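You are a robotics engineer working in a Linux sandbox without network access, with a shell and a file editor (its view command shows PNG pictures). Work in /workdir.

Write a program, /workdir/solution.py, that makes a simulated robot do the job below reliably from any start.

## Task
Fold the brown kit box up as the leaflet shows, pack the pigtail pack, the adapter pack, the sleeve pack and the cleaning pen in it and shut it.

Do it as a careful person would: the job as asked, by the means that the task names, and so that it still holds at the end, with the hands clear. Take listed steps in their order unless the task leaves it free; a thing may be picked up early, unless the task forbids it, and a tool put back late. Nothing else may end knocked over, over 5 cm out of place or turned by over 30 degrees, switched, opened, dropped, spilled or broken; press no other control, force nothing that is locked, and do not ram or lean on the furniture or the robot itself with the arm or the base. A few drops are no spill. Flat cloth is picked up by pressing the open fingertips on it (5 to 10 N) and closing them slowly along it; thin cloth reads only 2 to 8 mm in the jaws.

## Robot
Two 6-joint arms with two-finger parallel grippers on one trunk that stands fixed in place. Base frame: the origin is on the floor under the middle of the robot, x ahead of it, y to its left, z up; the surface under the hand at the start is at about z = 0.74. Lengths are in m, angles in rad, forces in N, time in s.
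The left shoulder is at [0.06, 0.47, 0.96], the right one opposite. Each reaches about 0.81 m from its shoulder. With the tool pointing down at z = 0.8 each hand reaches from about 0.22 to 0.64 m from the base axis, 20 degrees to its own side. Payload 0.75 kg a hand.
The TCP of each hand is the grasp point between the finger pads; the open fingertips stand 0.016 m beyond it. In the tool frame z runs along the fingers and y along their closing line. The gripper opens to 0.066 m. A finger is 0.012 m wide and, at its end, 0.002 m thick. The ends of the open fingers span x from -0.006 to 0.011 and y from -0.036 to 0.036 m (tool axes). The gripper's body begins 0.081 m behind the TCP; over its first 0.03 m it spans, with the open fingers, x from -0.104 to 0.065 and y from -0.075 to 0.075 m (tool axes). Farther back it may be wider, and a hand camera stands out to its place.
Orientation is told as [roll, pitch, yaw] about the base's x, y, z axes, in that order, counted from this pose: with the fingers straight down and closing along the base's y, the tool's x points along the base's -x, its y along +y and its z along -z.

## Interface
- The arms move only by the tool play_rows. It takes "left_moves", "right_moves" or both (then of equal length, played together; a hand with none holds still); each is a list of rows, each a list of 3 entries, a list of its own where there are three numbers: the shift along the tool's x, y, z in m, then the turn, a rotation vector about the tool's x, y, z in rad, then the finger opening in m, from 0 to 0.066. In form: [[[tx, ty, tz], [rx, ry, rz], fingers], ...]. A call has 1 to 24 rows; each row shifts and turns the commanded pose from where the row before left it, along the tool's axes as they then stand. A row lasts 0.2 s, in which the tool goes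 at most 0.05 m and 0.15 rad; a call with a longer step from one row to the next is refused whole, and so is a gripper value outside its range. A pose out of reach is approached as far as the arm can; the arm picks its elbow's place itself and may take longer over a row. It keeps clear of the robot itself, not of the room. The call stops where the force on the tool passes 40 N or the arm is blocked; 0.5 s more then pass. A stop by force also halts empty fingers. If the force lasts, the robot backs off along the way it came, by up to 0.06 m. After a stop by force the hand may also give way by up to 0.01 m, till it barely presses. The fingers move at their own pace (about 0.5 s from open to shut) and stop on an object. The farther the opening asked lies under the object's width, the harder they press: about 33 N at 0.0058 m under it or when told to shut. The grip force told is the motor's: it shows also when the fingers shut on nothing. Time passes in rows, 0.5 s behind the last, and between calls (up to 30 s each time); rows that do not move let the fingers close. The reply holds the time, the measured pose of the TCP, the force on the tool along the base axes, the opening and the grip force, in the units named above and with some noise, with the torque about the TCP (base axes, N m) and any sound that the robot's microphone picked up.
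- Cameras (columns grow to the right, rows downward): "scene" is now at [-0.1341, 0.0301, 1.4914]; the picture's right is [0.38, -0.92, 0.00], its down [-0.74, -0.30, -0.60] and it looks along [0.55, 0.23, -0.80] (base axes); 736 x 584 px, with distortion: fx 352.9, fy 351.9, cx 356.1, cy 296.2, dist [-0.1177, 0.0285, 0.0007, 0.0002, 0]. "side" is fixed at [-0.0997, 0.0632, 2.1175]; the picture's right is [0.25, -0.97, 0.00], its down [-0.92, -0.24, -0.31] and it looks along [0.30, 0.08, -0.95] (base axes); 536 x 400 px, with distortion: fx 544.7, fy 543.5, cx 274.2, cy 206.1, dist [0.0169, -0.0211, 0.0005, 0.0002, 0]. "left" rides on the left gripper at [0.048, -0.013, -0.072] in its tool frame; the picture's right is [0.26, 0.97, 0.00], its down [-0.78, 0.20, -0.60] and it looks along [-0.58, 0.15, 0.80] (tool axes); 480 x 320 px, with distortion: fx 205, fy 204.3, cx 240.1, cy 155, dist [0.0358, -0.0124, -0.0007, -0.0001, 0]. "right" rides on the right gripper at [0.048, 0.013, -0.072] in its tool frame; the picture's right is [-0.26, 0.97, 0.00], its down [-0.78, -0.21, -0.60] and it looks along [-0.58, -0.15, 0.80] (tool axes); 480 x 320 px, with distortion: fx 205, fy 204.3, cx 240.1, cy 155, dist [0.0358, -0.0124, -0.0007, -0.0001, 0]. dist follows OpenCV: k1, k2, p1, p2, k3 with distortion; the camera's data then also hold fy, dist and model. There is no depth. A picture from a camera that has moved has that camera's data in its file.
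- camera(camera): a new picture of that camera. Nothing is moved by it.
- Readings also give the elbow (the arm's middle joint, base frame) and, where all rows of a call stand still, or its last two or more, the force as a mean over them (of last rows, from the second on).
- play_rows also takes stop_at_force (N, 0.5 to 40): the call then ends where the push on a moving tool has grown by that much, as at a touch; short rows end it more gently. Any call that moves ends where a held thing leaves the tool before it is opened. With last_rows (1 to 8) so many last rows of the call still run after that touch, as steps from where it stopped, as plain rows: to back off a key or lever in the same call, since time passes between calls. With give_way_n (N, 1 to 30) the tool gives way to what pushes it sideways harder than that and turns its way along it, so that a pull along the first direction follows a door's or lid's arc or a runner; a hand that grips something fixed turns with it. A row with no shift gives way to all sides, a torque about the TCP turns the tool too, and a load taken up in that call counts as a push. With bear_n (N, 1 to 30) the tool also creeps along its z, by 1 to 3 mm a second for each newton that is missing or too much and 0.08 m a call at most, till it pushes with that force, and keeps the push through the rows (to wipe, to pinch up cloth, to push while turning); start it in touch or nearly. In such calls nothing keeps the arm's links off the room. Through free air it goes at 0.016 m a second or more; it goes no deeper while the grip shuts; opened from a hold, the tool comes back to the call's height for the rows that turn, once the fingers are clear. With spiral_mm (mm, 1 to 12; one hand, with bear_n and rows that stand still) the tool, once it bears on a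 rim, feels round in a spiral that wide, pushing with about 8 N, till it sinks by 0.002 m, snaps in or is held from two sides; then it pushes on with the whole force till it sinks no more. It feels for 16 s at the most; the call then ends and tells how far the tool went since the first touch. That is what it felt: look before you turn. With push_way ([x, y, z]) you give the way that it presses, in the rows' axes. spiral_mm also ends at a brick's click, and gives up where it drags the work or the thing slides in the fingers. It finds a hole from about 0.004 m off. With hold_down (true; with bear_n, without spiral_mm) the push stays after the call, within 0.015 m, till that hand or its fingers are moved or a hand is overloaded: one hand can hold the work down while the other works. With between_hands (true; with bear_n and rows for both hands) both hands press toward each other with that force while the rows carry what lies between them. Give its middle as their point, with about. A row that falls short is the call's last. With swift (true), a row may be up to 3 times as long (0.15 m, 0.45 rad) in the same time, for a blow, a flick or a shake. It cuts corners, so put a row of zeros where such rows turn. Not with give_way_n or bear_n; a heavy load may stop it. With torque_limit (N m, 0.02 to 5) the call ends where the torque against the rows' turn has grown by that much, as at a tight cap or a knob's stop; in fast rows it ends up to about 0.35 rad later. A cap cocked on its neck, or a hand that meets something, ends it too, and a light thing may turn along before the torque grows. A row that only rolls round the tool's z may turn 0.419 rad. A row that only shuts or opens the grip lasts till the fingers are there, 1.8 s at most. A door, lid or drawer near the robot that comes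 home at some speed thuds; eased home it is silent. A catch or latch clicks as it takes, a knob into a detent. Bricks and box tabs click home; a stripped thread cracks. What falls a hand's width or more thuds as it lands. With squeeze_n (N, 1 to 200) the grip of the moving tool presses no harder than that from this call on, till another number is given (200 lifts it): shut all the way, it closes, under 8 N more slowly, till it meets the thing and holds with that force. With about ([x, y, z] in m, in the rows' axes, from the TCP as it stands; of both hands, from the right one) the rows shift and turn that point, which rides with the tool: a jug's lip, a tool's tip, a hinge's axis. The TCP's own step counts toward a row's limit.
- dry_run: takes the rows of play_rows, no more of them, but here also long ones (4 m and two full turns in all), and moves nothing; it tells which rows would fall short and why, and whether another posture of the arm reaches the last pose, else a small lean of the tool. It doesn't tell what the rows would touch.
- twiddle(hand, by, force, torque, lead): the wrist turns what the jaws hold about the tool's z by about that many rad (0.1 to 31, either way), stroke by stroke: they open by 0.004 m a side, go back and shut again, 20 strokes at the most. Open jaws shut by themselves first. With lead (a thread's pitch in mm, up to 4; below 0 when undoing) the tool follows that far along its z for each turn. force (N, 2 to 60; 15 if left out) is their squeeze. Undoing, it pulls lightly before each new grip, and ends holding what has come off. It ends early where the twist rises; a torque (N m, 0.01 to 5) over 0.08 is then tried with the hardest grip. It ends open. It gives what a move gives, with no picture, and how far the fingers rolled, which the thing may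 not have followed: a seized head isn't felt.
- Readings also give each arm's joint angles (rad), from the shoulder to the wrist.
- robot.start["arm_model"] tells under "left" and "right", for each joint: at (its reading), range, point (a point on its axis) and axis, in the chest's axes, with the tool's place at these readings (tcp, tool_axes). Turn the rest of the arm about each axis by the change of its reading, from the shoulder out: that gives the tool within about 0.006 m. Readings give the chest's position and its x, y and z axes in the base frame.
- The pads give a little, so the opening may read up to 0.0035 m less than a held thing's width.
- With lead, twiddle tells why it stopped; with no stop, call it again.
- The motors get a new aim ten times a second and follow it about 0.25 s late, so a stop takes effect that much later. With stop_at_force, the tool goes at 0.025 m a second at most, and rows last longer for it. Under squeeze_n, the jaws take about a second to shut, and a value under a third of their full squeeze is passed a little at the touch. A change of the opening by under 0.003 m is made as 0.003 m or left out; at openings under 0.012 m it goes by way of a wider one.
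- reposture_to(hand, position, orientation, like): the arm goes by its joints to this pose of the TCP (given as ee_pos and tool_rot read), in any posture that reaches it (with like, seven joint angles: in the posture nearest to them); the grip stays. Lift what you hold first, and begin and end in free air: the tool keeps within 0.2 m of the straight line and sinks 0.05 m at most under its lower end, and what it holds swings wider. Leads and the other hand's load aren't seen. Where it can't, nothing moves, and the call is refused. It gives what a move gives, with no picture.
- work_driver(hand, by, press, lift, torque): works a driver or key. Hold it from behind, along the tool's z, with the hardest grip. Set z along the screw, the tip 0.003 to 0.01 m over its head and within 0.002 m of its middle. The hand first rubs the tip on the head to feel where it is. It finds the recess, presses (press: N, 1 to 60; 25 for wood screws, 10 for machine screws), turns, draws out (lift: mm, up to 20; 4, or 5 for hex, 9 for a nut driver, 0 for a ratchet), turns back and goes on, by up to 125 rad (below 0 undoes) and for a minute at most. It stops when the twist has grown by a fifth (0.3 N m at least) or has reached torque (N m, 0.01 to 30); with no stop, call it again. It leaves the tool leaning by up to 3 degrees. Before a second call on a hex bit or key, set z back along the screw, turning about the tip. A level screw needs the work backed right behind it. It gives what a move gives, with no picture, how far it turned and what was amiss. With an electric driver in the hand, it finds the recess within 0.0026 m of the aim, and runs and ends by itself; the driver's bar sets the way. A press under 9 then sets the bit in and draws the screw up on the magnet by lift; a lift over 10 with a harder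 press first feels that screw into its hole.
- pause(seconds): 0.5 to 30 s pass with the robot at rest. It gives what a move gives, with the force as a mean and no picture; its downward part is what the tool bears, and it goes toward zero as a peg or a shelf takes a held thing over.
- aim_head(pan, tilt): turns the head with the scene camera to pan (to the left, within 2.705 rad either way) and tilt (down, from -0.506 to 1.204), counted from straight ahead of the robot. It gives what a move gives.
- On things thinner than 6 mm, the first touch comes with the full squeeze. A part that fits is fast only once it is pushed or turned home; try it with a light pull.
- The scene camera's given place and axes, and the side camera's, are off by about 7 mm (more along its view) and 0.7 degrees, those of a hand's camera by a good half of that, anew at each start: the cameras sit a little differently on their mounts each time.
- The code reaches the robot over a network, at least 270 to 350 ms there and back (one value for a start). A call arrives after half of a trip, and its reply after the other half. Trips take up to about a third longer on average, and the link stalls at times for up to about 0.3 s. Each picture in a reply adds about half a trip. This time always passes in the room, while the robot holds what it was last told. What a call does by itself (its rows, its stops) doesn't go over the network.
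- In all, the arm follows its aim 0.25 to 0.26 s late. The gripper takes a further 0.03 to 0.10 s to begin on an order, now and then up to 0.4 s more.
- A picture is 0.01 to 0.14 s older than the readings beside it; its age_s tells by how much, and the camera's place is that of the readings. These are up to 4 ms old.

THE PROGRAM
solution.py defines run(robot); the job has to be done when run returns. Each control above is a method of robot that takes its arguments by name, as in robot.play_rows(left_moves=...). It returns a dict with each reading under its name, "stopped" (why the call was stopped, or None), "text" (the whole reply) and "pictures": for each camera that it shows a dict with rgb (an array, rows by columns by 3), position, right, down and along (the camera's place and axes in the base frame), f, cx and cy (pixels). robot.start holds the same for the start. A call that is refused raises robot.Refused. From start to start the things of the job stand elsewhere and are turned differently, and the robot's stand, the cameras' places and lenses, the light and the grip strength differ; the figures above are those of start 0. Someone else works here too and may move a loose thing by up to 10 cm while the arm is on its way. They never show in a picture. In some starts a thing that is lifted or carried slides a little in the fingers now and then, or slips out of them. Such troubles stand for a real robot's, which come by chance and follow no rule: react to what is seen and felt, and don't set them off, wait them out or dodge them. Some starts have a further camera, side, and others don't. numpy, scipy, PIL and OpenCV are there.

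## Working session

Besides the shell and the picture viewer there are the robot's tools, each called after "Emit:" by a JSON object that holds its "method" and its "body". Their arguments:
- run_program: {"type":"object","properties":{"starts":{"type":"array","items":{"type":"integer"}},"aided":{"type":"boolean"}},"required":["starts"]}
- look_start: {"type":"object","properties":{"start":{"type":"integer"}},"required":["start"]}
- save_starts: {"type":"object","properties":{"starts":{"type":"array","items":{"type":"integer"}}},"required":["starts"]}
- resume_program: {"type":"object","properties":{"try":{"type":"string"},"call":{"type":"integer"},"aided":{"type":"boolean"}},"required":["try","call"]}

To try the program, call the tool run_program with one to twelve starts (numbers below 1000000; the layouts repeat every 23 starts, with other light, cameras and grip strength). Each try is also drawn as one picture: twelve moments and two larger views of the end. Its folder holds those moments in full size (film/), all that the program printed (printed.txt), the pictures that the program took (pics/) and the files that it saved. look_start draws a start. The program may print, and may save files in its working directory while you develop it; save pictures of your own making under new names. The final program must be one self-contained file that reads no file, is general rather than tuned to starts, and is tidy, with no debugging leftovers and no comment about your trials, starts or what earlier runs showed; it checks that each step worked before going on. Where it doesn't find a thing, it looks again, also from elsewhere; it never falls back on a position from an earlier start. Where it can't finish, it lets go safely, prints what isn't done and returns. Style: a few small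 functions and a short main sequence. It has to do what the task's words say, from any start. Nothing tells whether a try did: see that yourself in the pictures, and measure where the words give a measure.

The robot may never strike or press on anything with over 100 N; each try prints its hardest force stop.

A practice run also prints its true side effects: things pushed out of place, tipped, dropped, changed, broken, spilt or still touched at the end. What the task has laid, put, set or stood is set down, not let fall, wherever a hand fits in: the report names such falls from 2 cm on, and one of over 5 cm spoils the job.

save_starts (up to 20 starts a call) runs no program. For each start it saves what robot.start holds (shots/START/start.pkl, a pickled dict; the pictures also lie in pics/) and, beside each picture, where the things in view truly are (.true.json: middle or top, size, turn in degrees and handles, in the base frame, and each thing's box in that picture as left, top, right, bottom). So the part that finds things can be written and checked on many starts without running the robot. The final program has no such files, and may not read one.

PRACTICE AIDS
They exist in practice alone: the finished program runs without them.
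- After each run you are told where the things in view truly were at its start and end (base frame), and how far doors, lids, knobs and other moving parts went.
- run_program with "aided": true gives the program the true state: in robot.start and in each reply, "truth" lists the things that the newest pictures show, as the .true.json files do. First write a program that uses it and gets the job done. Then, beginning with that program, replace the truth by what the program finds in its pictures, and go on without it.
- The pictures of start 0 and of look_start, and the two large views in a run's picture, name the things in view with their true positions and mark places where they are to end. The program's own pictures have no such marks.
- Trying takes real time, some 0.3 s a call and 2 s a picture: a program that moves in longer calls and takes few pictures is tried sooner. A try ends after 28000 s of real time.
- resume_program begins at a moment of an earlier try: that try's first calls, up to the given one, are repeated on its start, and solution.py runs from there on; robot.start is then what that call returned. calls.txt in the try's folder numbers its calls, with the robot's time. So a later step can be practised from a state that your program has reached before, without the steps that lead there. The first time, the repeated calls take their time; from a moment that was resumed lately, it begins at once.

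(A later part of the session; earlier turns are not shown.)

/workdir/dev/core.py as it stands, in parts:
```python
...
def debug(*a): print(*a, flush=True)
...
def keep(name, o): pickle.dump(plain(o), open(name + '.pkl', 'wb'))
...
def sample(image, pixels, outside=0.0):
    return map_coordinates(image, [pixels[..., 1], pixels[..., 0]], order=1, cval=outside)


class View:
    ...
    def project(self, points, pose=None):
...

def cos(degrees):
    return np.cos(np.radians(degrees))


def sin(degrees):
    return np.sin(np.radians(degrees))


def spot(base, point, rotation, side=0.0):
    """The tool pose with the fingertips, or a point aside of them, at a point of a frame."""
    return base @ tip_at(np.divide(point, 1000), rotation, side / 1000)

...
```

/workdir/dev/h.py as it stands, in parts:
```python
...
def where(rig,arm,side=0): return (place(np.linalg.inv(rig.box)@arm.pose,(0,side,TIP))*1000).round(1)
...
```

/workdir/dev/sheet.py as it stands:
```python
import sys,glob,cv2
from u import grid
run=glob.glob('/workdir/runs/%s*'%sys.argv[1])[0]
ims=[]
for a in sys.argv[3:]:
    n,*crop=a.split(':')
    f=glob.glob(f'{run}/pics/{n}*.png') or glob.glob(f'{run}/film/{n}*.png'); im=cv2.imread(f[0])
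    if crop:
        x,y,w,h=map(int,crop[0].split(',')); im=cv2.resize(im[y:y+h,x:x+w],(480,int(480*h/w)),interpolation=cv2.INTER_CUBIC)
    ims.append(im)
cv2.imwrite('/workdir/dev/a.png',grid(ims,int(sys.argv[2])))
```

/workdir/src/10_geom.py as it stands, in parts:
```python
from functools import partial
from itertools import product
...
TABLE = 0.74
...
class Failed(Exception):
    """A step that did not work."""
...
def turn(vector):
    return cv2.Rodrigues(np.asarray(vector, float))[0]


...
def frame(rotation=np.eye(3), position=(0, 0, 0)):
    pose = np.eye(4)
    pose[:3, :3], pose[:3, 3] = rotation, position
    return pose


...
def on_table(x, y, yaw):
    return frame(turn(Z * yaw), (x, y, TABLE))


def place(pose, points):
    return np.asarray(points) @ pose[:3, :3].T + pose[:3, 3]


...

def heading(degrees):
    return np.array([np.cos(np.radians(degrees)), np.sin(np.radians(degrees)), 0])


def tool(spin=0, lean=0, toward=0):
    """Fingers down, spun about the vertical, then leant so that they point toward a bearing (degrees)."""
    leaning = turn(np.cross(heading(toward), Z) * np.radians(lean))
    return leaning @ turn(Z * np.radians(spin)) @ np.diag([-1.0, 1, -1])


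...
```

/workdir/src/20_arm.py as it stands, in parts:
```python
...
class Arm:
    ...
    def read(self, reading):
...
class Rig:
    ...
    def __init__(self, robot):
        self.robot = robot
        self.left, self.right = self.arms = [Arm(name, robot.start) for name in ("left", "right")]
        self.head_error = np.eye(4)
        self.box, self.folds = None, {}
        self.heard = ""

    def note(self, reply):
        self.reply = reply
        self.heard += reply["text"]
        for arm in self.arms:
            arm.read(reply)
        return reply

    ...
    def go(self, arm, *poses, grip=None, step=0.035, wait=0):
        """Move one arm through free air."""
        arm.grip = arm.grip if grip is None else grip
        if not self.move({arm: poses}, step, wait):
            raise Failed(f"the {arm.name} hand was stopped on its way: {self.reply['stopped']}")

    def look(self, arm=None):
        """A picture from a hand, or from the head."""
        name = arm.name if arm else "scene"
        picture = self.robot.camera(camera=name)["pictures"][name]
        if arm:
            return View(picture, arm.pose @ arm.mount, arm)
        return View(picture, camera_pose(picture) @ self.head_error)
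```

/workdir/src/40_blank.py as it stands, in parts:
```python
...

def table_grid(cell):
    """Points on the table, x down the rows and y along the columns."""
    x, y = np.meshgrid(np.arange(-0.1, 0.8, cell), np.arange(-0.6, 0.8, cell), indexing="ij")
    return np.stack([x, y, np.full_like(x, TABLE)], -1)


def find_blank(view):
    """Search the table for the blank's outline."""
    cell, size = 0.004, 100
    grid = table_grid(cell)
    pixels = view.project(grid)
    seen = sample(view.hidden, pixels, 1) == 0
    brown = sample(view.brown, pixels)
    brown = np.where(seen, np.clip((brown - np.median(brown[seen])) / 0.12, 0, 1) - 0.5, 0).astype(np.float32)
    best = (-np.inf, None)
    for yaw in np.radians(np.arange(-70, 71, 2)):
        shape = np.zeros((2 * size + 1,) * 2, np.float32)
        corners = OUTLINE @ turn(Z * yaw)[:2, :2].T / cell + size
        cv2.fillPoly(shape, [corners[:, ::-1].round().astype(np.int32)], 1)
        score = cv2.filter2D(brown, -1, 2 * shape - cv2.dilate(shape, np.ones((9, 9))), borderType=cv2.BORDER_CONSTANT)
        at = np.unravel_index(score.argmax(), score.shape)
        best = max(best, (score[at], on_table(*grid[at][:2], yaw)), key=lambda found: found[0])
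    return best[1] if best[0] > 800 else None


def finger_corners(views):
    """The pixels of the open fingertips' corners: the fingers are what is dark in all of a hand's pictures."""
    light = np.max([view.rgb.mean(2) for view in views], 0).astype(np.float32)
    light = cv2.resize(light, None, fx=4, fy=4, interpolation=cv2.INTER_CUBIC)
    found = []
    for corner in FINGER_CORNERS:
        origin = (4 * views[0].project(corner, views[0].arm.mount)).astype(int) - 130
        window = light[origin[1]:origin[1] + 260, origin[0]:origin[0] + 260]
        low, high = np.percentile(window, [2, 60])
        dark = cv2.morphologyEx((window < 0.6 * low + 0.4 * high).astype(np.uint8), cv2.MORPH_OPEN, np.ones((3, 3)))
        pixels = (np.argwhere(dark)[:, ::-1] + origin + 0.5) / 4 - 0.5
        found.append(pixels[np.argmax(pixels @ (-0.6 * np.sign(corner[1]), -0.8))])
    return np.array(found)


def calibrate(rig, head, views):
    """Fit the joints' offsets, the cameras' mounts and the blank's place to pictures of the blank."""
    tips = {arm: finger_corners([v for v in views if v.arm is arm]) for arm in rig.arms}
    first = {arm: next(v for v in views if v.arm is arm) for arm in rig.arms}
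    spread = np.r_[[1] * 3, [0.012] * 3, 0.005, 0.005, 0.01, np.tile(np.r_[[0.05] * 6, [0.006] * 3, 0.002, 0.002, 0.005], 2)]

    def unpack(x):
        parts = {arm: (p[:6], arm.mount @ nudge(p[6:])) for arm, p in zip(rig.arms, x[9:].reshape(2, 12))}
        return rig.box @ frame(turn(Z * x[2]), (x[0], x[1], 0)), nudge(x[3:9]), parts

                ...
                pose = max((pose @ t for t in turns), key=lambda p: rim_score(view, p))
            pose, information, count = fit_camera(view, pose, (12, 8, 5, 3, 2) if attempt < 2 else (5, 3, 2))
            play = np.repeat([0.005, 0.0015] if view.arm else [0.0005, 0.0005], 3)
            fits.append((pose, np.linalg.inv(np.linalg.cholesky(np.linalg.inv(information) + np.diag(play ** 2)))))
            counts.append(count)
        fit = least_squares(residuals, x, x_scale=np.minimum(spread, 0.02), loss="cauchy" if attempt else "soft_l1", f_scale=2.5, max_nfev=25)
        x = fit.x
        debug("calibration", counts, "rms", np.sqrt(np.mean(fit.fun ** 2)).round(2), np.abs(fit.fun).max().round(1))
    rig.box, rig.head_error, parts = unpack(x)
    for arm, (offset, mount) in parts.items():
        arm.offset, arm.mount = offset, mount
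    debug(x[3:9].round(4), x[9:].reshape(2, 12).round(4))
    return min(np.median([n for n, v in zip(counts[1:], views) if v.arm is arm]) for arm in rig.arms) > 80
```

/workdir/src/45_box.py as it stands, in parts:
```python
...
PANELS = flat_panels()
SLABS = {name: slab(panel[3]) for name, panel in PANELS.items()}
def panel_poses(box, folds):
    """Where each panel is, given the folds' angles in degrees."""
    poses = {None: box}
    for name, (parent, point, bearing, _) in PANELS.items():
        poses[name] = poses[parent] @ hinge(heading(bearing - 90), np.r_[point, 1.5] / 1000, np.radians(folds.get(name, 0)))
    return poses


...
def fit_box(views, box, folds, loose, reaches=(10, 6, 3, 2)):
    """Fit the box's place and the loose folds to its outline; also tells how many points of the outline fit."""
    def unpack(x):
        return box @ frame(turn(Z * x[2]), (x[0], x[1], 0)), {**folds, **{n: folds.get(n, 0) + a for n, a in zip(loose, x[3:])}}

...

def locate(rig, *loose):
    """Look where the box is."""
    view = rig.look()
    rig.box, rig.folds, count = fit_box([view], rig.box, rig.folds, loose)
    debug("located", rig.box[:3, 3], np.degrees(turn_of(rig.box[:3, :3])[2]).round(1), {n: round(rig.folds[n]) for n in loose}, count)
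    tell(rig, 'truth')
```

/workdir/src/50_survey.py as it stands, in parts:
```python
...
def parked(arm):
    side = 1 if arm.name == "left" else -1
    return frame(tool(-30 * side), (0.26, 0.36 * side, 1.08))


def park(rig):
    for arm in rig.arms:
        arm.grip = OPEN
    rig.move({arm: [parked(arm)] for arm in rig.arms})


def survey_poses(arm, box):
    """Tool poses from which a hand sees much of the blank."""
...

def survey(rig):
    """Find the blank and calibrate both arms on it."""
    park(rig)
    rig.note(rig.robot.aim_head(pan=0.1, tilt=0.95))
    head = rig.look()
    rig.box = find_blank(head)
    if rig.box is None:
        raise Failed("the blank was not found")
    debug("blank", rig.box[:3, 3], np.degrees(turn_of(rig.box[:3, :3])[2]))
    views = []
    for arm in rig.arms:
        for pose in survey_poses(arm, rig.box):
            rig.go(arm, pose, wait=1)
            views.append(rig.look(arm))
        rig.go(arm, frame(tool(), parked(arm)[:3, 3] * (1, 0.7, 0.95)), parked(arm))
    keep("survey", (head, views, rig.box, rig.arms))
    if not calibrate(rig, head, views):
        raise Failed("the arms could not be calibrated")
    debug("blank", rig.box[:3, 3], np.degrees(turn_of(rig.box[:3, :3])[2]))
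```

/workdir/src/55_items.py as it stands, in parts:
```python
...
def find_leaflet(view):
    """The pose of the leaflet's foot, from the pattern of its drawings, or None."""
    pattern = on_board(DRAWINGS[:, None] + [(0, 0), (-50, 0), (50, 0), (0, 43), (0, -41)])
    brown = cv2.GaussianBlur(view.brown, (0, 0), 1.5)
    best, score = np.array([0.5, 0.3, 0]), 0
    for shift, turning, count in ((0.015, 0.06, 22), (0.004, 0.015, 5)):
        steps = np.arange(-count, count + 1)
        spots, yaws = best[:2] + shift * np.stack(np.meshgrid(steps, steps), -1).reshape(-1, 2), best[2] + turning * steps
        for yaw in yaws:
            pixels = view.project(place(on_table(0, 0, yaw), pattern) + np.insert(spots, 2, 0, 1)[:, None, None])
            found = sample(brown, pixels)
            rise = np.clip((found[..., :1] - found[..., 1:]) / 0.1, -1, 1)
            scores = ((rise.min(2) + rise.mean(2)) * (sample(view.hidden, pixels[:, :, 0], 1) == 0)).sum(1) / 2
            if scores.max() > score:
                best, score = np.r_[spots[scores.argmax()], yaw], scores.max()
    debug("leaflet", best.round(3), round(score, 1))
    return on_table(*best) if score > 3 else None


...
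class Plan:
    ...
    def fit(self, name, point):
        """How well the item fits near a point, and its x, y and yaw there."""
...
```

```bash
cd /workdir; cut -c1-240 runs/054_start7/printed.txt | head -30; echo; cut -c1-240 runs/079_start7/printed.txt | head -40; ls runs/061_start7/pics | grep right | head -5
```

```text
located [0.3613 0.1926 0.74  ] 2.9 {} 258
  301 truth box [0.354, 0.194, 0.741] yaw 3.0 tilt 0 | Ls=68 Rs=66 LBe=93 RBe=92 LFe=61 RFe=64 
 311 edge box [0.355, 0.194, 0.741] yaw 3.0 | Ls=68 Rs=66 RFe=64 LFe=61 [52.4 -0.4 -0.7] [-7.8 -0.5  7.7] F [-1.  5. -1.] w60.8 
 317 lifted True box [0.355, 0.197, 0.741] yaw 3.0 | IW=23 WT=36 LFe=61 RFe=64 Ls=68 Rs=66 [24.6  1.5 47.3] [-26.5   0.8  55.2] F [16. -5.  8.] w51.7 
located [0.3621 0.1952 0.74  ] 3.4 {} 214
  322 truth box [0.355, 0.197, 0.741] yaw 3.0 tilt 0 | IW=7 WT=14 Ls=68 Rs=66 LBe=92 RBe=92 LFe=61 RFe=64 
 335 folded box [0.355, 0.197, 0.742] yaw 3.0 | IW=20 WT=107 LFe=71 RFe=71 Ls=68 Rs=66 [-27.6   1.4  34.9] [-27.6   1.4  34.9] F [ 16. -10.  11.] w0.0 
located [0.3599 0.1193 0.74  ] 3.2 {} 222
  356 truth box [0.352, 0.122, 0.741] yaw 3.0 tilt 0 | RBe=92 LBe=92 Rs=66 Ls=68 RFe=64 LFe=61 WT=56 IW=9 
saved near at time 355.5
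 367 edge box [0.352, 0.122, 0.741] yaw 3.0 | IW=9 WT=58 FW=3 LFe=61 RFe=64 Rs=66 Ls=68 [51.7 -3.1  2.5] [ 1.6 -3.6 31. ] F [ 8. -3.  0.] w57.7 
 371 lifted True box [0.353, 0.122, 0.741] yaw 3.0 | IW=6 WT=44 FW=53 LFe=69 RFe=69 Rs=64 Ls=62 [33.8 -2.5 37.7] [-4.4 -3.1 59.9] F [ 8. -1. -1.] w44.2 
 376 outside box [0.353, 0.122, 0.741] yaw 3.0 | WT=46 IW=6 FW=24 RFe=64 LFe=61 Rs=63 Ls=62 [60.6  1.7  6.1] [ 6.4  1.5 43.5] F [-1.  2.  2.] w65.8 
 379 (40, 35) box [0.353, 0.122, 0.741] yaw 3.0 | IW=6 WT=46 FW=43 RFe=64 LFe=61 Rs=63 Ls=62 [33.2 -2.  29.3] [-21.1  -2.7  66.9] F [ 0.  1. -6.] w66.0 
 381 (55, 42) box [0.353, 0.122, 0.741] yaw 3.0 | IW=6 WT=46 FW=50 RFe=67 LFe=66 Rs=63 Ls=62 [27.7 -1.5 34.1] [-21.9  -1.7  77.7] F [-4.  8. -6.] w66.0 
 384 (70, 50) box [0.353, 0.122, 0.741] yaw 3.0 | IW=6 WT=46 FW=68 RFe=78 LFe=78 Rs=63 Ls=62 [15.7 -1.4 42.6] [-27.   -1.9  92.9] F [ 0.  2. -1.] w66.0 
 386 (83, 58) box [0.353, 0.122, 0.741] yaw 3.0 | IW=6 WT=46 FW=80 RFe=90 LFe=91 Rs=63 Ls=62 [ 6.3 -1.1 44.8] [-29.1  -1.1 100.4] F [2. 1. 2.] w66.0 
 389 (7, 44, 38, 48) box [0.353, 0.122, 0.741] yaw 3.0 | WT=60 IW=10 FW=81 RFe=103 LFe=104 Rs=65 Ls=65 [ 6.6  3.5 46. ] [-31.7   3.7  76. ] F [ 7. -5.  5.] w48.6 
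 392 (7, 42, 22, 48) box [0.353, 0.122, 0.741] yaw 3.0 | WT=60 IW=12 FW=89 RFe=119 LFe=120 Rs=69 Ls=68 [ 2.9  4.3 50.7] [-42.2   4.4  69.8] F [ 6. -5.  9.] w48.9 
 395 (6, 35, 12, 45) box [0.353, 0.122, 0.741] yaw 3.0 | IW=14 WT=63 FW=94 RFe=133 LFe=134 Rs=75 Ls=75 [-5.5  4.2 52.4] [-49.1   4.6  63.4] F [ 1. -2. 12.] w45.0 
 397 (5, 28, 6, 37) box [0.353, 0.122, 0.741] yaw 3.0 | WT=63 IW=13 FW=98 RFe=139 LFe=140 Rs=78 Ls=78 [-9.3  4.4 54.3] [-46.    4.4  60.1] F [ 7. -6. 19.] w37.2 
 399 (3, 22, 2, 24) box [0.353, 0.122, 0.741] yaw 3.0 | WT=65 IW=11 FW=98 RFe=142 LFe=142 Rs=78 Ls=78 [-14.4   4.8  56.6] [-38.7   4.8  59.1] F [ 8. -7. 22.] w24.4 
 401 (1.5, 20, 0, 12) box [0.353, 0.122, 0.741] yaw 3.0 | IW=8 WT=71 FW=96 RFe=142 LFe=142 Rs=79 Ls=79 [-18.9   4.8  57.3] [-32.6   4.8  58.4] F [ 4. -5. 22.] w13.8 
 404 shut box [0.353, 0.122, 0.741] yaw 3.0 | IW=8 WT=79 FW=85 RFe=132 LFe=132 Rs=77 Ls=77 [-22.9   4.4  59.2] [-22.9   4.4  59.2] F [-10.   5.  17.] w0.0 
 407 open box [0.353, 0.122, 0.741] yaw 3.0 | IW=8 WT=80 FW=89 RFe=142 LFe=142 Rs=83 Ls=83 [-5.2  4.8 55.8] [-35.4   4.7  57.4] F [ 6. -6. 14.] w30.2 
 419 end box [0.353, 0.122, 0.742] yaw 3.0 | Ls=70 Rs=70 IW=9 [-122.5 -488.5  322.4] [-135.9 -461.8  322.3] F [3. 2. 0.] w29.9 
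saved rolled at time 419.2

 946 R box [0.368, -0.112, 0.741] yaw 1.0 | Fl=53 Lid=-1 [  2.2 -87.8  55.1] [  2.2 -87.8  55.1] F [ 1.  1. 14.] w0.0 
 960 147 box [0.368, -0.112, 0.742] yaw 1.0 | Fl=53 Lid=57 [-37.  -32.3 132.8] [-37.  -32.3 132.8] F [-5.  9.  3.] w0.0 
 964 R up box [0.368, -0.112, 0.741] yaw 1.0 | Fl=53 Lid=57 [  2.3 -87.4  70.9] [  2.3 -87.4  70.9] F [ 4.  3. -6.] w0.0 
 970 158 box [0.368, -0.112, 0.741] yaw 1.0 | Lid=67 Fl=53 [-37.6 -44.3 109.7] [-37.6 -44.3 109.7] F [-4. 10.  4.] w0.0 
saved ajar at time 970.0
 976 on flap box [0.368, -0.112, 0.741] yaw 1.0 | Fl=55 Lid=68 [ 25.7 -95.1 101.8] [ 25.7 -43.1 109.5] F [ 0. -0.  3.] w52.5 
 980 L off box [0.368, -0.112, 0.741] yaw 1.0 | Fl=55 Lid=68 [ 25.3 -95.2 100.9] [ 25.3 -43.2 108.6] F [ 0. -0.  4.] w52.5 
 988 behind box [0.368, -0.114, 0.741] yaw 0.0 | Fl=58 BW=90 Lid=68 [ 51.5 100.8  41.2] [ -8.3 100.3  41.2] F [-6.  8.  2.] w59.8 
saved backed at time 987.8
 992 (70, 72) box [0.369, -0.114, 0.741] yaw 0.0 | Fl=69 BW=90 Lid=70 [ 26.5 -92.   91.3] [ 26.7 -46.  106.8] F [ 6.  3. -2.] w48.6 
 996 (71, 90) box [0.371, -0.115, 0.741] yaw 0.0 | Fl=85 BW=90 Lid=70 [ 29.  -85.   86.2] [ 29.1 -47.  107.7] F [ 0. -1.  3.] w43.7 
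1000 (72, 108) box [0.371, -0.115, 0.741] yaw 0.0 | Fl=99 BW=89 Lid=74 [ 28.5 -78.8  76.7] [ 28.9 -49.2 102.1] F [ 0. -3.  4.] w39.0 
1004 (76, 108) box [0.371, -0.115, 0.741] yaw 0.0 | Fl=99 BW=89 Lid=78 [ 28.5 -80.1  65.1] [ 28.7 -52.2  92.4] F [ 1. -2.  4.] w39.0 
1008 (80, 104) box [0.371, -0.115, 0.741] yaw 0.0 | Fl=96 BW=88 Lid=80 [ 28.5 -81.2  62.4] [ 28.8 -54.   82.5] F [-0. -3. -4.] w33.8 
1013 down box [0.371, -0.118, 0.741] yaw -1.0 | Fl=92 BW=87 Lid=83 [ 24.9 -89.1  61.8] [ 24.9 -50.3  80. ] F [-0. -0. -5.] w42.9 
1016 down box [0.371, -0.118, 0.741] yaw -1.0 | BW=87 Fl=91 Lid=86 [ 26.  -94.4  63.6] [ 25.9 -51.8  71. ] F [-5. -3.  2.] w43.2 
1020 down box [0.371, -0.118, 0.741] yaw -1.0 | BW=87 Fl=90 Lid=89 [ 24.8 -93.8  62.9] [ 24.9 -53.8  63. ] F [-6. -5.  2.] w40.0 
1023 down box [0.371, -0.118, 0.741] yaw -1.0 | BW=88 Fl=87 Lid=92 [ 25.4 -90.9  55. ] [ 25.5 -54.   54.9] F [-5. -4.  2.] w36.9 
1026 down box [0.371, -0.118, 0.741] yaw -1.0 | BW=88 Fl=87 Lid=92 [ 25.9 -89.9  54.7] [ 26.  -53.   54.6] F [ 4.  3. 11.] w36.9 
saved tucked at time 1026.3
1031 off box [0.371, -0.118, 0.741] yaw -1.0 | BW=88 Fl=87 Lid=92 [ 26.2 -89.   70.7] [ 26.3 -51.8  70.7] F [-0.  0. -5.] w37.2 
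1035 off box [0.371, -0.118, 0.741] yaw -1.0 | BW=88 Fl=87 Lid=92 [ 25.5 -89.5 108.9] [ 25.4 -52.3 109. ] F [ 1.  1. -4.] w37.2 
1040 L off box [0.371, -0.118, 0.741] yaw -1.0 | Fl=87 BW=88 Lid=92 [ 25.9 -89.  112. ] [ 25.8 -51.8 112.1] F [-1. -1. -3.] w37.2 
1040 later box [0.371, -0.118, 0.741] yaw -1.0 | Fl=87 Lid=92 BW=88 [ 48.2 122.  110.5] [-11.6 122.1 110.3] F [ 1. -1. -6.] w59.8 
329_right.json
329_right.png
332_right.json
332_right.png
335_right.json
```

```bash
cd /workdir; mkdir -p old; cp -r src old/src_079; python3 - <<'E'
import re
# ---- blank: the search moves to the box section
s=open('src/40_blank.py').read()
a=s.index('def table_grid'); b=s.index('def finger_corners')
s=s[:a]+s[b:]
s=s.replace('''    rig.box, rig.head_error, parts = unpack(x)
    for arm, (offset, mount) in parts.items():
        arm.offset, arm.mount = offset, mount
    debug(x[3:9].round(4), x[9:].reshape(2, 12).round(4))
    return min(np.median([n for n, v in zip(counts[1:], views) if v.arm is arm]) for arm in rig.arms) > 80
''','''    debug(x[3:9].round(4), x[9:].reshape(2, 12).round(4))
    if min(np.median([n for n, v in zip(counts[1:], views) if v.arm is arm]) for arm in rig.arms) < 80:
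        return False
    rig.box, rig.head_error, parts = unpack(x)
    for arm, (offset, mount) in parts.items():
        arm.offset, arm.mount = offset, mount
    return True
''').replace('''to pictures of the blank."""''','''to pictures of the blank. Tells whether they fit."""''')
open('src/40_blank.py','w').write(s)

s=open('src/45_box.py').read()
a=s.index('def locate')
s=s[:a]+'''def table_grid(cell):
    """Points on the table, x down the rows and y along the columns."""
    x, y = np.meshgrid(np.arange(-0.1, 0.8, cell), np.arange(-0.6, 0.8, cell), indexing="ij")
    return np.stack([x, y, np.full_like(x, TABLE)], -1)


def search_box(view, box, folds, turns):
    """Search the whole table for a brown patch of the shape that the box has near a pose, turned by one of some angles."""
    cell, size, eye = 0.004, 105, view.pose[:3, 3]
    grid = table_grid(cell)
    pixels = view.project(grid)
    seen = sample(view.hidden, pixels, 1) == 0
    brown = sample(view.brown, pixels)
    brown = np.where(seen, np.clip((brown - np.median(brown[seen])) / 0.12, 0, 1) - 0.5, 0).astype(np.float32)
    found = []
    for angle in np.radians(turns):
        turned, shape = box @ frame(turn(Z * angle)), np.zeros((2 * size + 1,) * 2, np.float32)
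        for name, pose in panel_poses(turned, folds).items():
            corners = place(pose, SLABS[name][0]) - eye
            cells = (eye + corners * (TABLE - eye[2]) / corners[:, 2:] - box[:3, 3]) / cell + size
            cv2.fillConvexPoly(shape, cv2.convexHull(cells[:, 1::-1].round().astype(np.int32)), 1)
        score = cv2.filter2D(brown, -1, 2 * shape - cv2.dilate(shape, np.ones((9, 9))), borderType=cv2.BORDER_CONSTANT)
        found.append((score.max(), frame(turned[:3, :3], grid[np.unravel_index(score.argmax(), score.shape)])))
    return max(found, key=lambda guess: guess[0])[1]


def locate(rig, *loose, turns=range(-24, 25, 3)):
    """Look where the box is, and how some loose folds stand. Tells how far its middle is from where it was thought to be."""
    view, before = rig.look(), rig.box
    fits = [fit_box([view], guess, rig.folds, loose) for guess in (before, search_box(view, before, rig.folds, turns))]
    box, folds, count = max(fits, key=lambda fit: fit[2])
    debug("located", box[:2, 3].round(3), np.degrees(yaw_of(box)).round(1), {n: round(folds[n]) for n in loose}, [fit[2] for fit in fits], truth_box(rig))
    if count < 40:
        raise Failed("the box is not in sight")
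    rig.box, rig.folds = box, folds
    return np.linalg.norm(box[:3, 3] - before[:3, 3])
'''
s=s.replace('''    poses = {None: box}
    for name, (parent, point, bearing, _) in PANELS.items():
        poses[name] = poses[parent] @ hinge''','''    poses = {}
    for name, (parent, point, bearing, _) in PANELS.items():
        poses[name] = poses.get(parent, box) @ hinge''')
open('src/45_box.py','w').write(s)

s=open('src/10_geom.py').read()
s=s.replace('''def place(pose''','''def yaw_of(pose):
    return np.arctan2(pose[1, 0], pose[0, 0])


def place(pose''').replace('''def heading(degrees):
    return np.array([np.cos(np.radians(degrees)), np.sin(np.radians(degrees)), 0])
''','''def cos(degrees):
    return np.cos(np.radians(degrees))


def sin(degrees):
    return np.sin(np.radians(degrees))


def heading(degrees):
    return np.array([cos(degrees), sin(degrees), 0])
''').replace('from functools import partial','from contextlib import suppress\nfrom functools import partial')
open('src/10_geom.py','w').write(s)

s=open('src/20_arm.py').read()
s=s.replace('''        self.box, self.folds = None, {}
''','''        self.box, self.folds = on_table(0.35, 0.15, 0), {}
        self.leaflet, self.items, self.packed = None, {}, set()
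''').replace('''        picture = self.robot.camera(camera=name)["pictures"][name]
''','''        picture = self.robot.camera(camera=name)["pictures"][name]
''')
open('src/20_arm.py','w').write(s)

s=open('src/50_survey.py').read()
a=s.index('def survey(rig)')
s=s[:a]+'''def find_blank(rig):
    """Look for the blank and the leaflet, if need be with the head turned elsewhere."""
    for pan, tilt in ((0.1, 0.95), (0.35, 0.85), (-0.15, 1.05)):
        rig.note(rig.robot.aim_head(pan=pan, tilt=tilt))
        with suppress(Failed):
            locate(rig, turns=range(-70, 71, 2))
            view = rig.look()
            rig.leaflet = find_leaflet(view)
            return view
    raise Failed("the blank or the leaflet was not found")


def survey(rig):
    """Find the blank and calibrate both arms on it; it has to lie still meanwhile."""
    park(rig)
    for _ in range(3):
        head, views = find_blank(rig), []
        for arm in rig.arms:
            for pose in survey_poses(arm, rig.box):
                rig.go(arm, pose, wait=1)
                views.append(rig.look(arm))
            rig.go(arm, frame(tool(), parked(arm)[:3, 3] * (1, 0.7, 0.95)), parked(arm))
        keep("survey", (head, views, rig.box, rig.arms))
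        if locate(rig) < 0.003 and calibrate(rig, head, views):
            return find_blank(rig)
    raise Failed("the arms could not be calibrated")
'''
open('src/50_survey.py','w').write(s)

s=open('src/55_items.py').read()
s=s.replace('''drawings, or None."""''','''drawings."""''').replace('''    return on_table(*best) if score > 3 else None
''','''    if score < 4:
        raise Failed("the leaflet is not in sight")
    return on_table(*best)
''')
open('src/55_items.py','w').write(s)
E
grep -n "heard" src/*.py; python3 - <<'E'
import pickle
d=pickle.load(open('/workdir/dev/tray7.pkl','rb')); print(d['rest']['reply']['text'][-900:]); print(d['rest']['reply'].keys())
E
cut -c1-200 /workdir/runs/058_start7/printed.txt
```

```text
src/05_debug.py:27:    snd = [l for l in rig.reply['text'].split('\n') if 'sound' in l or 'heard' in l or 'reach' in l]
src/20_arm.py:162:        self.heard = ""
src/20_arm.py:166:        self.heard += reply["text"]
time_s: 474.6
left_ee_pos: [0.2616, 0.3679, 1.0774]
left_tool_rot: [0.073, 0.024, -0.57]
left_force: [4.7, -2.2, 1.7]
left_ft_torque: [-0.15, -0.15, -0.04]
left_grip_width: 0.0658
left_grip_force: 0.0
left_joint angles: [0.534, -0.426, 0.0, 1.934, -0.075, 1.656, -0.045]
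left_elbow: [-0.0, 0.5051, 1.258]
right_ee_pos: [0.2476, -0.3613, 1.0856]
right_tool_rot: [0.061, 0.033, 0.577]
right_force: [0.5, 0.9, 0.3]
right_ft_torque: [0.03, 0.0, -0.05]
right_grip_width: 0.066
right_grip_force: 0.0
right_joint angles: [0.473, -0.442, 0.0, 1.918, 0.058, 1.705, -0.098]
right_elbow: [-0.006, -0.504, 1.2571]
left joints allow a turn about the tool's z of: [2.967, -2.967]
right joints allow a turn about the tool's z of: [3.142, -2.967]
chest position: [-0.0001, -0.0002, 0.96]
chest axes: [[1.0, 0.0, 0.0], [0.0, 1.0, 0.0], [0.0, 0.0, 1.0]]
head pan, tilt: [0.098, 0.949]
dict_keys(['stopped', 'text', 'time_s', 'left_ee_pos', 'left_tool_rot', 'left_force', 'left_ft_torque', 'left_grip_width', 'left_grip_force', 'left_joint angles', 'left_elbow', 'right_ee_pos', 'right_tool_rot', 'right_force', 'right_ft_torque', 'right_grip_width', 'right_grip_force', 'right_joint angles', 'right_elbow', "left joints allow a turn about the tool's z of", "right joints allow a turn about the tool's z of", 'chest position', 'chest axes', 'head pan, tilt', 'truth', 'pictures'])
located [0.3571 0.111  0.74  ] -0.5 {} 343
  448 truth box [0.354, 0.112, 0.742] yaw 0.0 tilt 0 | LBe=92 RBe=92 Ls=89 Rs=89 
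 455 over box [0.354, 0.112, 0.742] yaw 0.0 | WT=78 IW=101 FW=90 LFe=90 RFe=90 Ls=89 Rs=89 [ -1.8 -86.   67.9] [ -1.8 -86.   67.9] F [ 1. -1.  2.] w0.0 
 458 6 box [0.354, 0.112, 0.741] yaw 0.0 | WT=81 IW=98 FW=90 LFe=90 RFe=90 Ls=89 Rs=89 [ -2.4 -84.3  56.3] [ -2.4 -84.3  56.3] F [-2.  4.  9.] w0.0  heard: click, click
    ['heard: click, click']
 460 12 box [0.354, 0.112, 0.741] yaw 0.0 | WT=84 IW=96 FW=90 LFe=90 RFe=90 Ls=89 Rs=89 [ -2.3 -83.9  56.3] [ -2.3 -83.9  56.3] F [ 0. -1. 14.] w0.0 
    []
 463 18 box [0.354, 0.112, 0.741] yaw 0.0 | WT=89 IW=90 FW=90 LFe=90 RFe=90 Ls=89 Rs=89 [ -2.3 -83.   55.3] [ -2.3 -83.   55.3] F [ 2. -2. 18.] w0.0 
    []
 465 25 box [0.354, 0.112, 0.741] yaw 0.0 | WT=92 IW=87 FW=90 LFe=90 RFe=90 Ls=90 Rs=90 [ -2.  -82.7  54.9] [ -2.  -82.7  54.9] F [ 6. -9. 29.] w0.0 
    []
 470 off box [0.354, 0.112, 0.742] yaw 0.0 | WT=93 IW=86 FW=90 LFe=90 RFe=90 Ls=90 Rs=90 [ -1.5 -86.8  69.9] [ -1.5 -86.8  69.9] F [ 1. -1. -5.] w0.0 
    []
located [0.356  0.1113 0.74  ] -0.8 {} 342
  475 truth box [0.354, 0.112, 0.742] yaw 0.0 tilt 0 | LBe=92 RBe=92 Ls=90 Rs=90 
saved tray at time 474.6
```

```bash
cd /workdir; cut -c1-220 runs/061_start7/printed.txt | head -50; ls runs/061_start7/pics/*.png | xargs -n1 basename | tr '\n' ' '
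```

```text
leaflet [ 0.65  0.24 -0.12] 11.0
items {'cle': (np.float64(0.68), array([ 0.315, -0.094, -1.192])), 'ada': (np.float64(0.65), array([ 0.4  , -0.224,  0.334])), 'pig': (np.float64(0.55), array([ 0.555, -0.128, -1.671])), 'sle': (np.float64(0.59), array([
located [0.3513 0.0598 0.74  ] -1.1 {} 272
  496 truth box [0.348, 0.061, 0.742] yaw 0.0 tilt 0 | LBe=92 RBe=92 Ls=90 
items {'cle': (np.float64(0.67), array([ 0.322, -0.102, -1.232])), 'ada': (np.float64(0.43), array([ 0.393, -0.247, -1.281])), 'pig': (np.float64(0.21), array([ 0.294, -0.3  ,  1.312])), 'sle': (np.float64(0.21), array([
 506 at item box [0.348, 0.061, 0.742] yaw 0.0 | [ -3.2 -16.8   9.4] [-3.4 21.2  9.7] F [ 3. -6.  6.] w38.0 
 511 gripped box [0.348, 0.061, 0.742] yaw 0.0 | [-3.1  4.3  8.1] [-3.1  4.3  8.1] F [-0. -0.  2.] w0.0 
cleaning pen False
located [0.3513 0.0598 0.74  ] -1.1 {} 269
  515 truth box [0.348, 0.061, 0.742] yaw 0.0 tilt 0 | WT=93 FW=90 IW=86 Ls=90 Rs=90 LBe=92 RBe=92 
items {'cle': (np.float64(0.66), array([ 0.363, -0.119, -1.312])), 'ada': (np.float64(0.64), array([ 0.4  , -0.224,  0.314])), 'pig': (np.float64(0.55), array([ 0.555, -0.128, -1.691])), 'sle': (np.float64(0.6), array([ 
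items {'cle': (np.float64(0.69), array([ 0.372, -0.126, -1.182])), 'ada': (np.float64(0.63), array([ 0.394, -0.227,  0.374])), 'pig': (np.float64(0.24), array([ 0.367, -0.334, -1.531])), 'sle': (np.float64(0.42), array([
 532 at item box [0.348, 0.061, 0.742] yaw 0.0 | [ -0.8 -18.1   7.6] [-0.9 19.9  7.7] F [ 2. -6.  2.] w38.0 
 536 gripped box [0.348, 0.061, 0.742] yaw 0.0 | [-1.4 -7.2  6.9] [-1.5 10.2  7. ] F [ 2. -4.  3.] w17.4 
 543 put box [0.348, 0.061, 0.741] yaw 0.0 | [-0.3 28.1 10.1] [17.1 28.2 10.1] F [ -6. -10.   6.] w17.4 
cleaning pen True
located [0.3537 0.0602 0.74  ] -0.7 {} 260
  548 truth box [0.348, 0.061, 0.741] yaw 0.0 tilt 0 | WT=93 Rs=90 RBe=92 IW=86 Ls=90 FW=90 LBe=92 
items {'ada': (np.float64(0.26), array([ 0.411, -0.208, -1.421])), 'pig': (np.float64(0.32), array([ 0.551, -0.132,  1.381])), 'sle': (np.float64(0.64), array([ 0.47 , -0.126, -1.361]))}
 557 at item box [0.348, 0.061, 0.741] yaw 0.0 | [ -2.9 -25.1   8.6] [-3.1 29.2  8.6] F [ 3. -7.  3.] w54.3 
 561 gripped box [0.348, 0.061, 0.741] yaw 0.0 | [ -3.5 -12.5   8.4] [-3.5 20.5  8.6] F [ 1. -2.  3.] w33.0 
 567 put box [0.349, 0.061, 0.741] yaw 0.0 | [ 22.7 -28.5  11.4] [ 55.7 -28.3  11.4] F [-3. -4.  7.] w33.0 
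sleeve pack True
located [0.3535 0.0607 0.74  ] -0.7 {} 242
  572 truth box [0.349, 0.061, 0.741] yaw 0.0 tilt 0 | WT=93 IW=86 FW=90 Rs=90 RBe=92 Ls=90 LBe=92 
items {'ada': (np.float64(0.25), array([ 0.4  , -0.229,  0.484])), 'pig': (np.float64(0.62), array([ 0.553, -0.128,  1.461]))}
 580 at item box [0.349, 0.061, 0.741] yaw 0.0 | [ -3.  -33.3   6.8] [-2.9 32.5  6.8] F [ 6. -9.  2.] w65.8 
 584 gripped box [0.349, 0.061, 0.741] yaw 0.0 | [ -4.7 -23.    7.1] [-4.6 23.8  7.1] F [  6. -10.   2.] w46.8 
 592 put box [0.349, 0.061, 0.741] yaw 0.0 | [-60.6 -27.8   9.9] [-13.8 -27.4  10.2] F [ 1. -1.  6.] w46.8 
pigtail pack True
located [0.353  0.0603 0.74  ] -0.9 {} 196
  596 truth box [0.348, 0.061, 0.741] yaw -1.0 tilt 0 | WT=93 IW=86 FW=90 Ls=90 LBe=92 Rs=90 RBe=92 
items {'ada': (np.float64(0.55), array([ 0.398, -0.225,  0.334]))}
 606 at item box [0.348, 0.061, 0.741] yaw -1.0 | [  1.2 -30.3   6.2] [ 1.2 31.6  6.5] F [-5. -2.  4.] w61.9 
 610 gripped box [0.348, 0.061, 0.741] yaw -1.0 | [  3.1 -19.9   6.6] [ 3.3 20.9  6.6] F [-1.  0.  4.] w40.8 
 618 put box [0.348, 0.061, 0.741] yaw -1.0 | [-19.1  41.3   9.5] [-59.9  40.9   9.3] F [ -5. -11.   7.] w40.8 
adapter pack True
located [0.353  0.0603 0.74  ] -0.9 {} 262
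  623 truth box [0.348, 0.061, 0.741] yaw -1.0 tilt 0 | Ls=90 LBe=92 WT=93 RBe=92 IW=86 FW=90 Rs=90 
[('pig', [-44.0, -30.0, 13.0], 89.0, 0), ('ada', [-46.0, 39.0, 14.0], 89.0, 0), ('sle', [33.0, -31.0, 12.0], 89.0, 0), ('cle', [1.0, 22.0, 12.0], -91.0, 0)]
located [0.3508 0.0602 0.74  ] -1.3 {} 267
  628 truth box [0.348, 0.061, 0.741] yaw -1.0 tilt 0 | LBe=92 RBe=92 Ls=90 WT=93 
saved packed at time 627.5
316_scene.png 318_scene.png 325_scene.png 326_scene.png 329_right.png 331_scene.png 332_right.png 334_scene.png 335_right.png 338_scene.png 339_scene.png 341_scene.png 344_right.png 346_scene.png 347_right.png 349_scene.png 350_right.png 353_scene.png 354_right.png 357_scene.png 358_scene.png 361_right.png 363_scene.png 364_right.png 366_scene.png 367_right.png 370_scene.png 371_right.png 374_scene.png 375_scene.png 378_right.png 380_scene.png 381_right.png 383_scene.png 384_right.png 387_scene.png 388_right.png 391_scene.png 392_scene.png 395_right.png 397_scene.png 398_right.png 400_scene.png 401_right.png 404_scene.png 405_right.png 408_scene.png 409_scene.png 411_scene.png 412_scene.png 413_scene.png 
```

```bash
cd /workdir; python3 dev/sheet.py 061 3 344 405 413:230,150,280,200
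```

```text
(no output)
```

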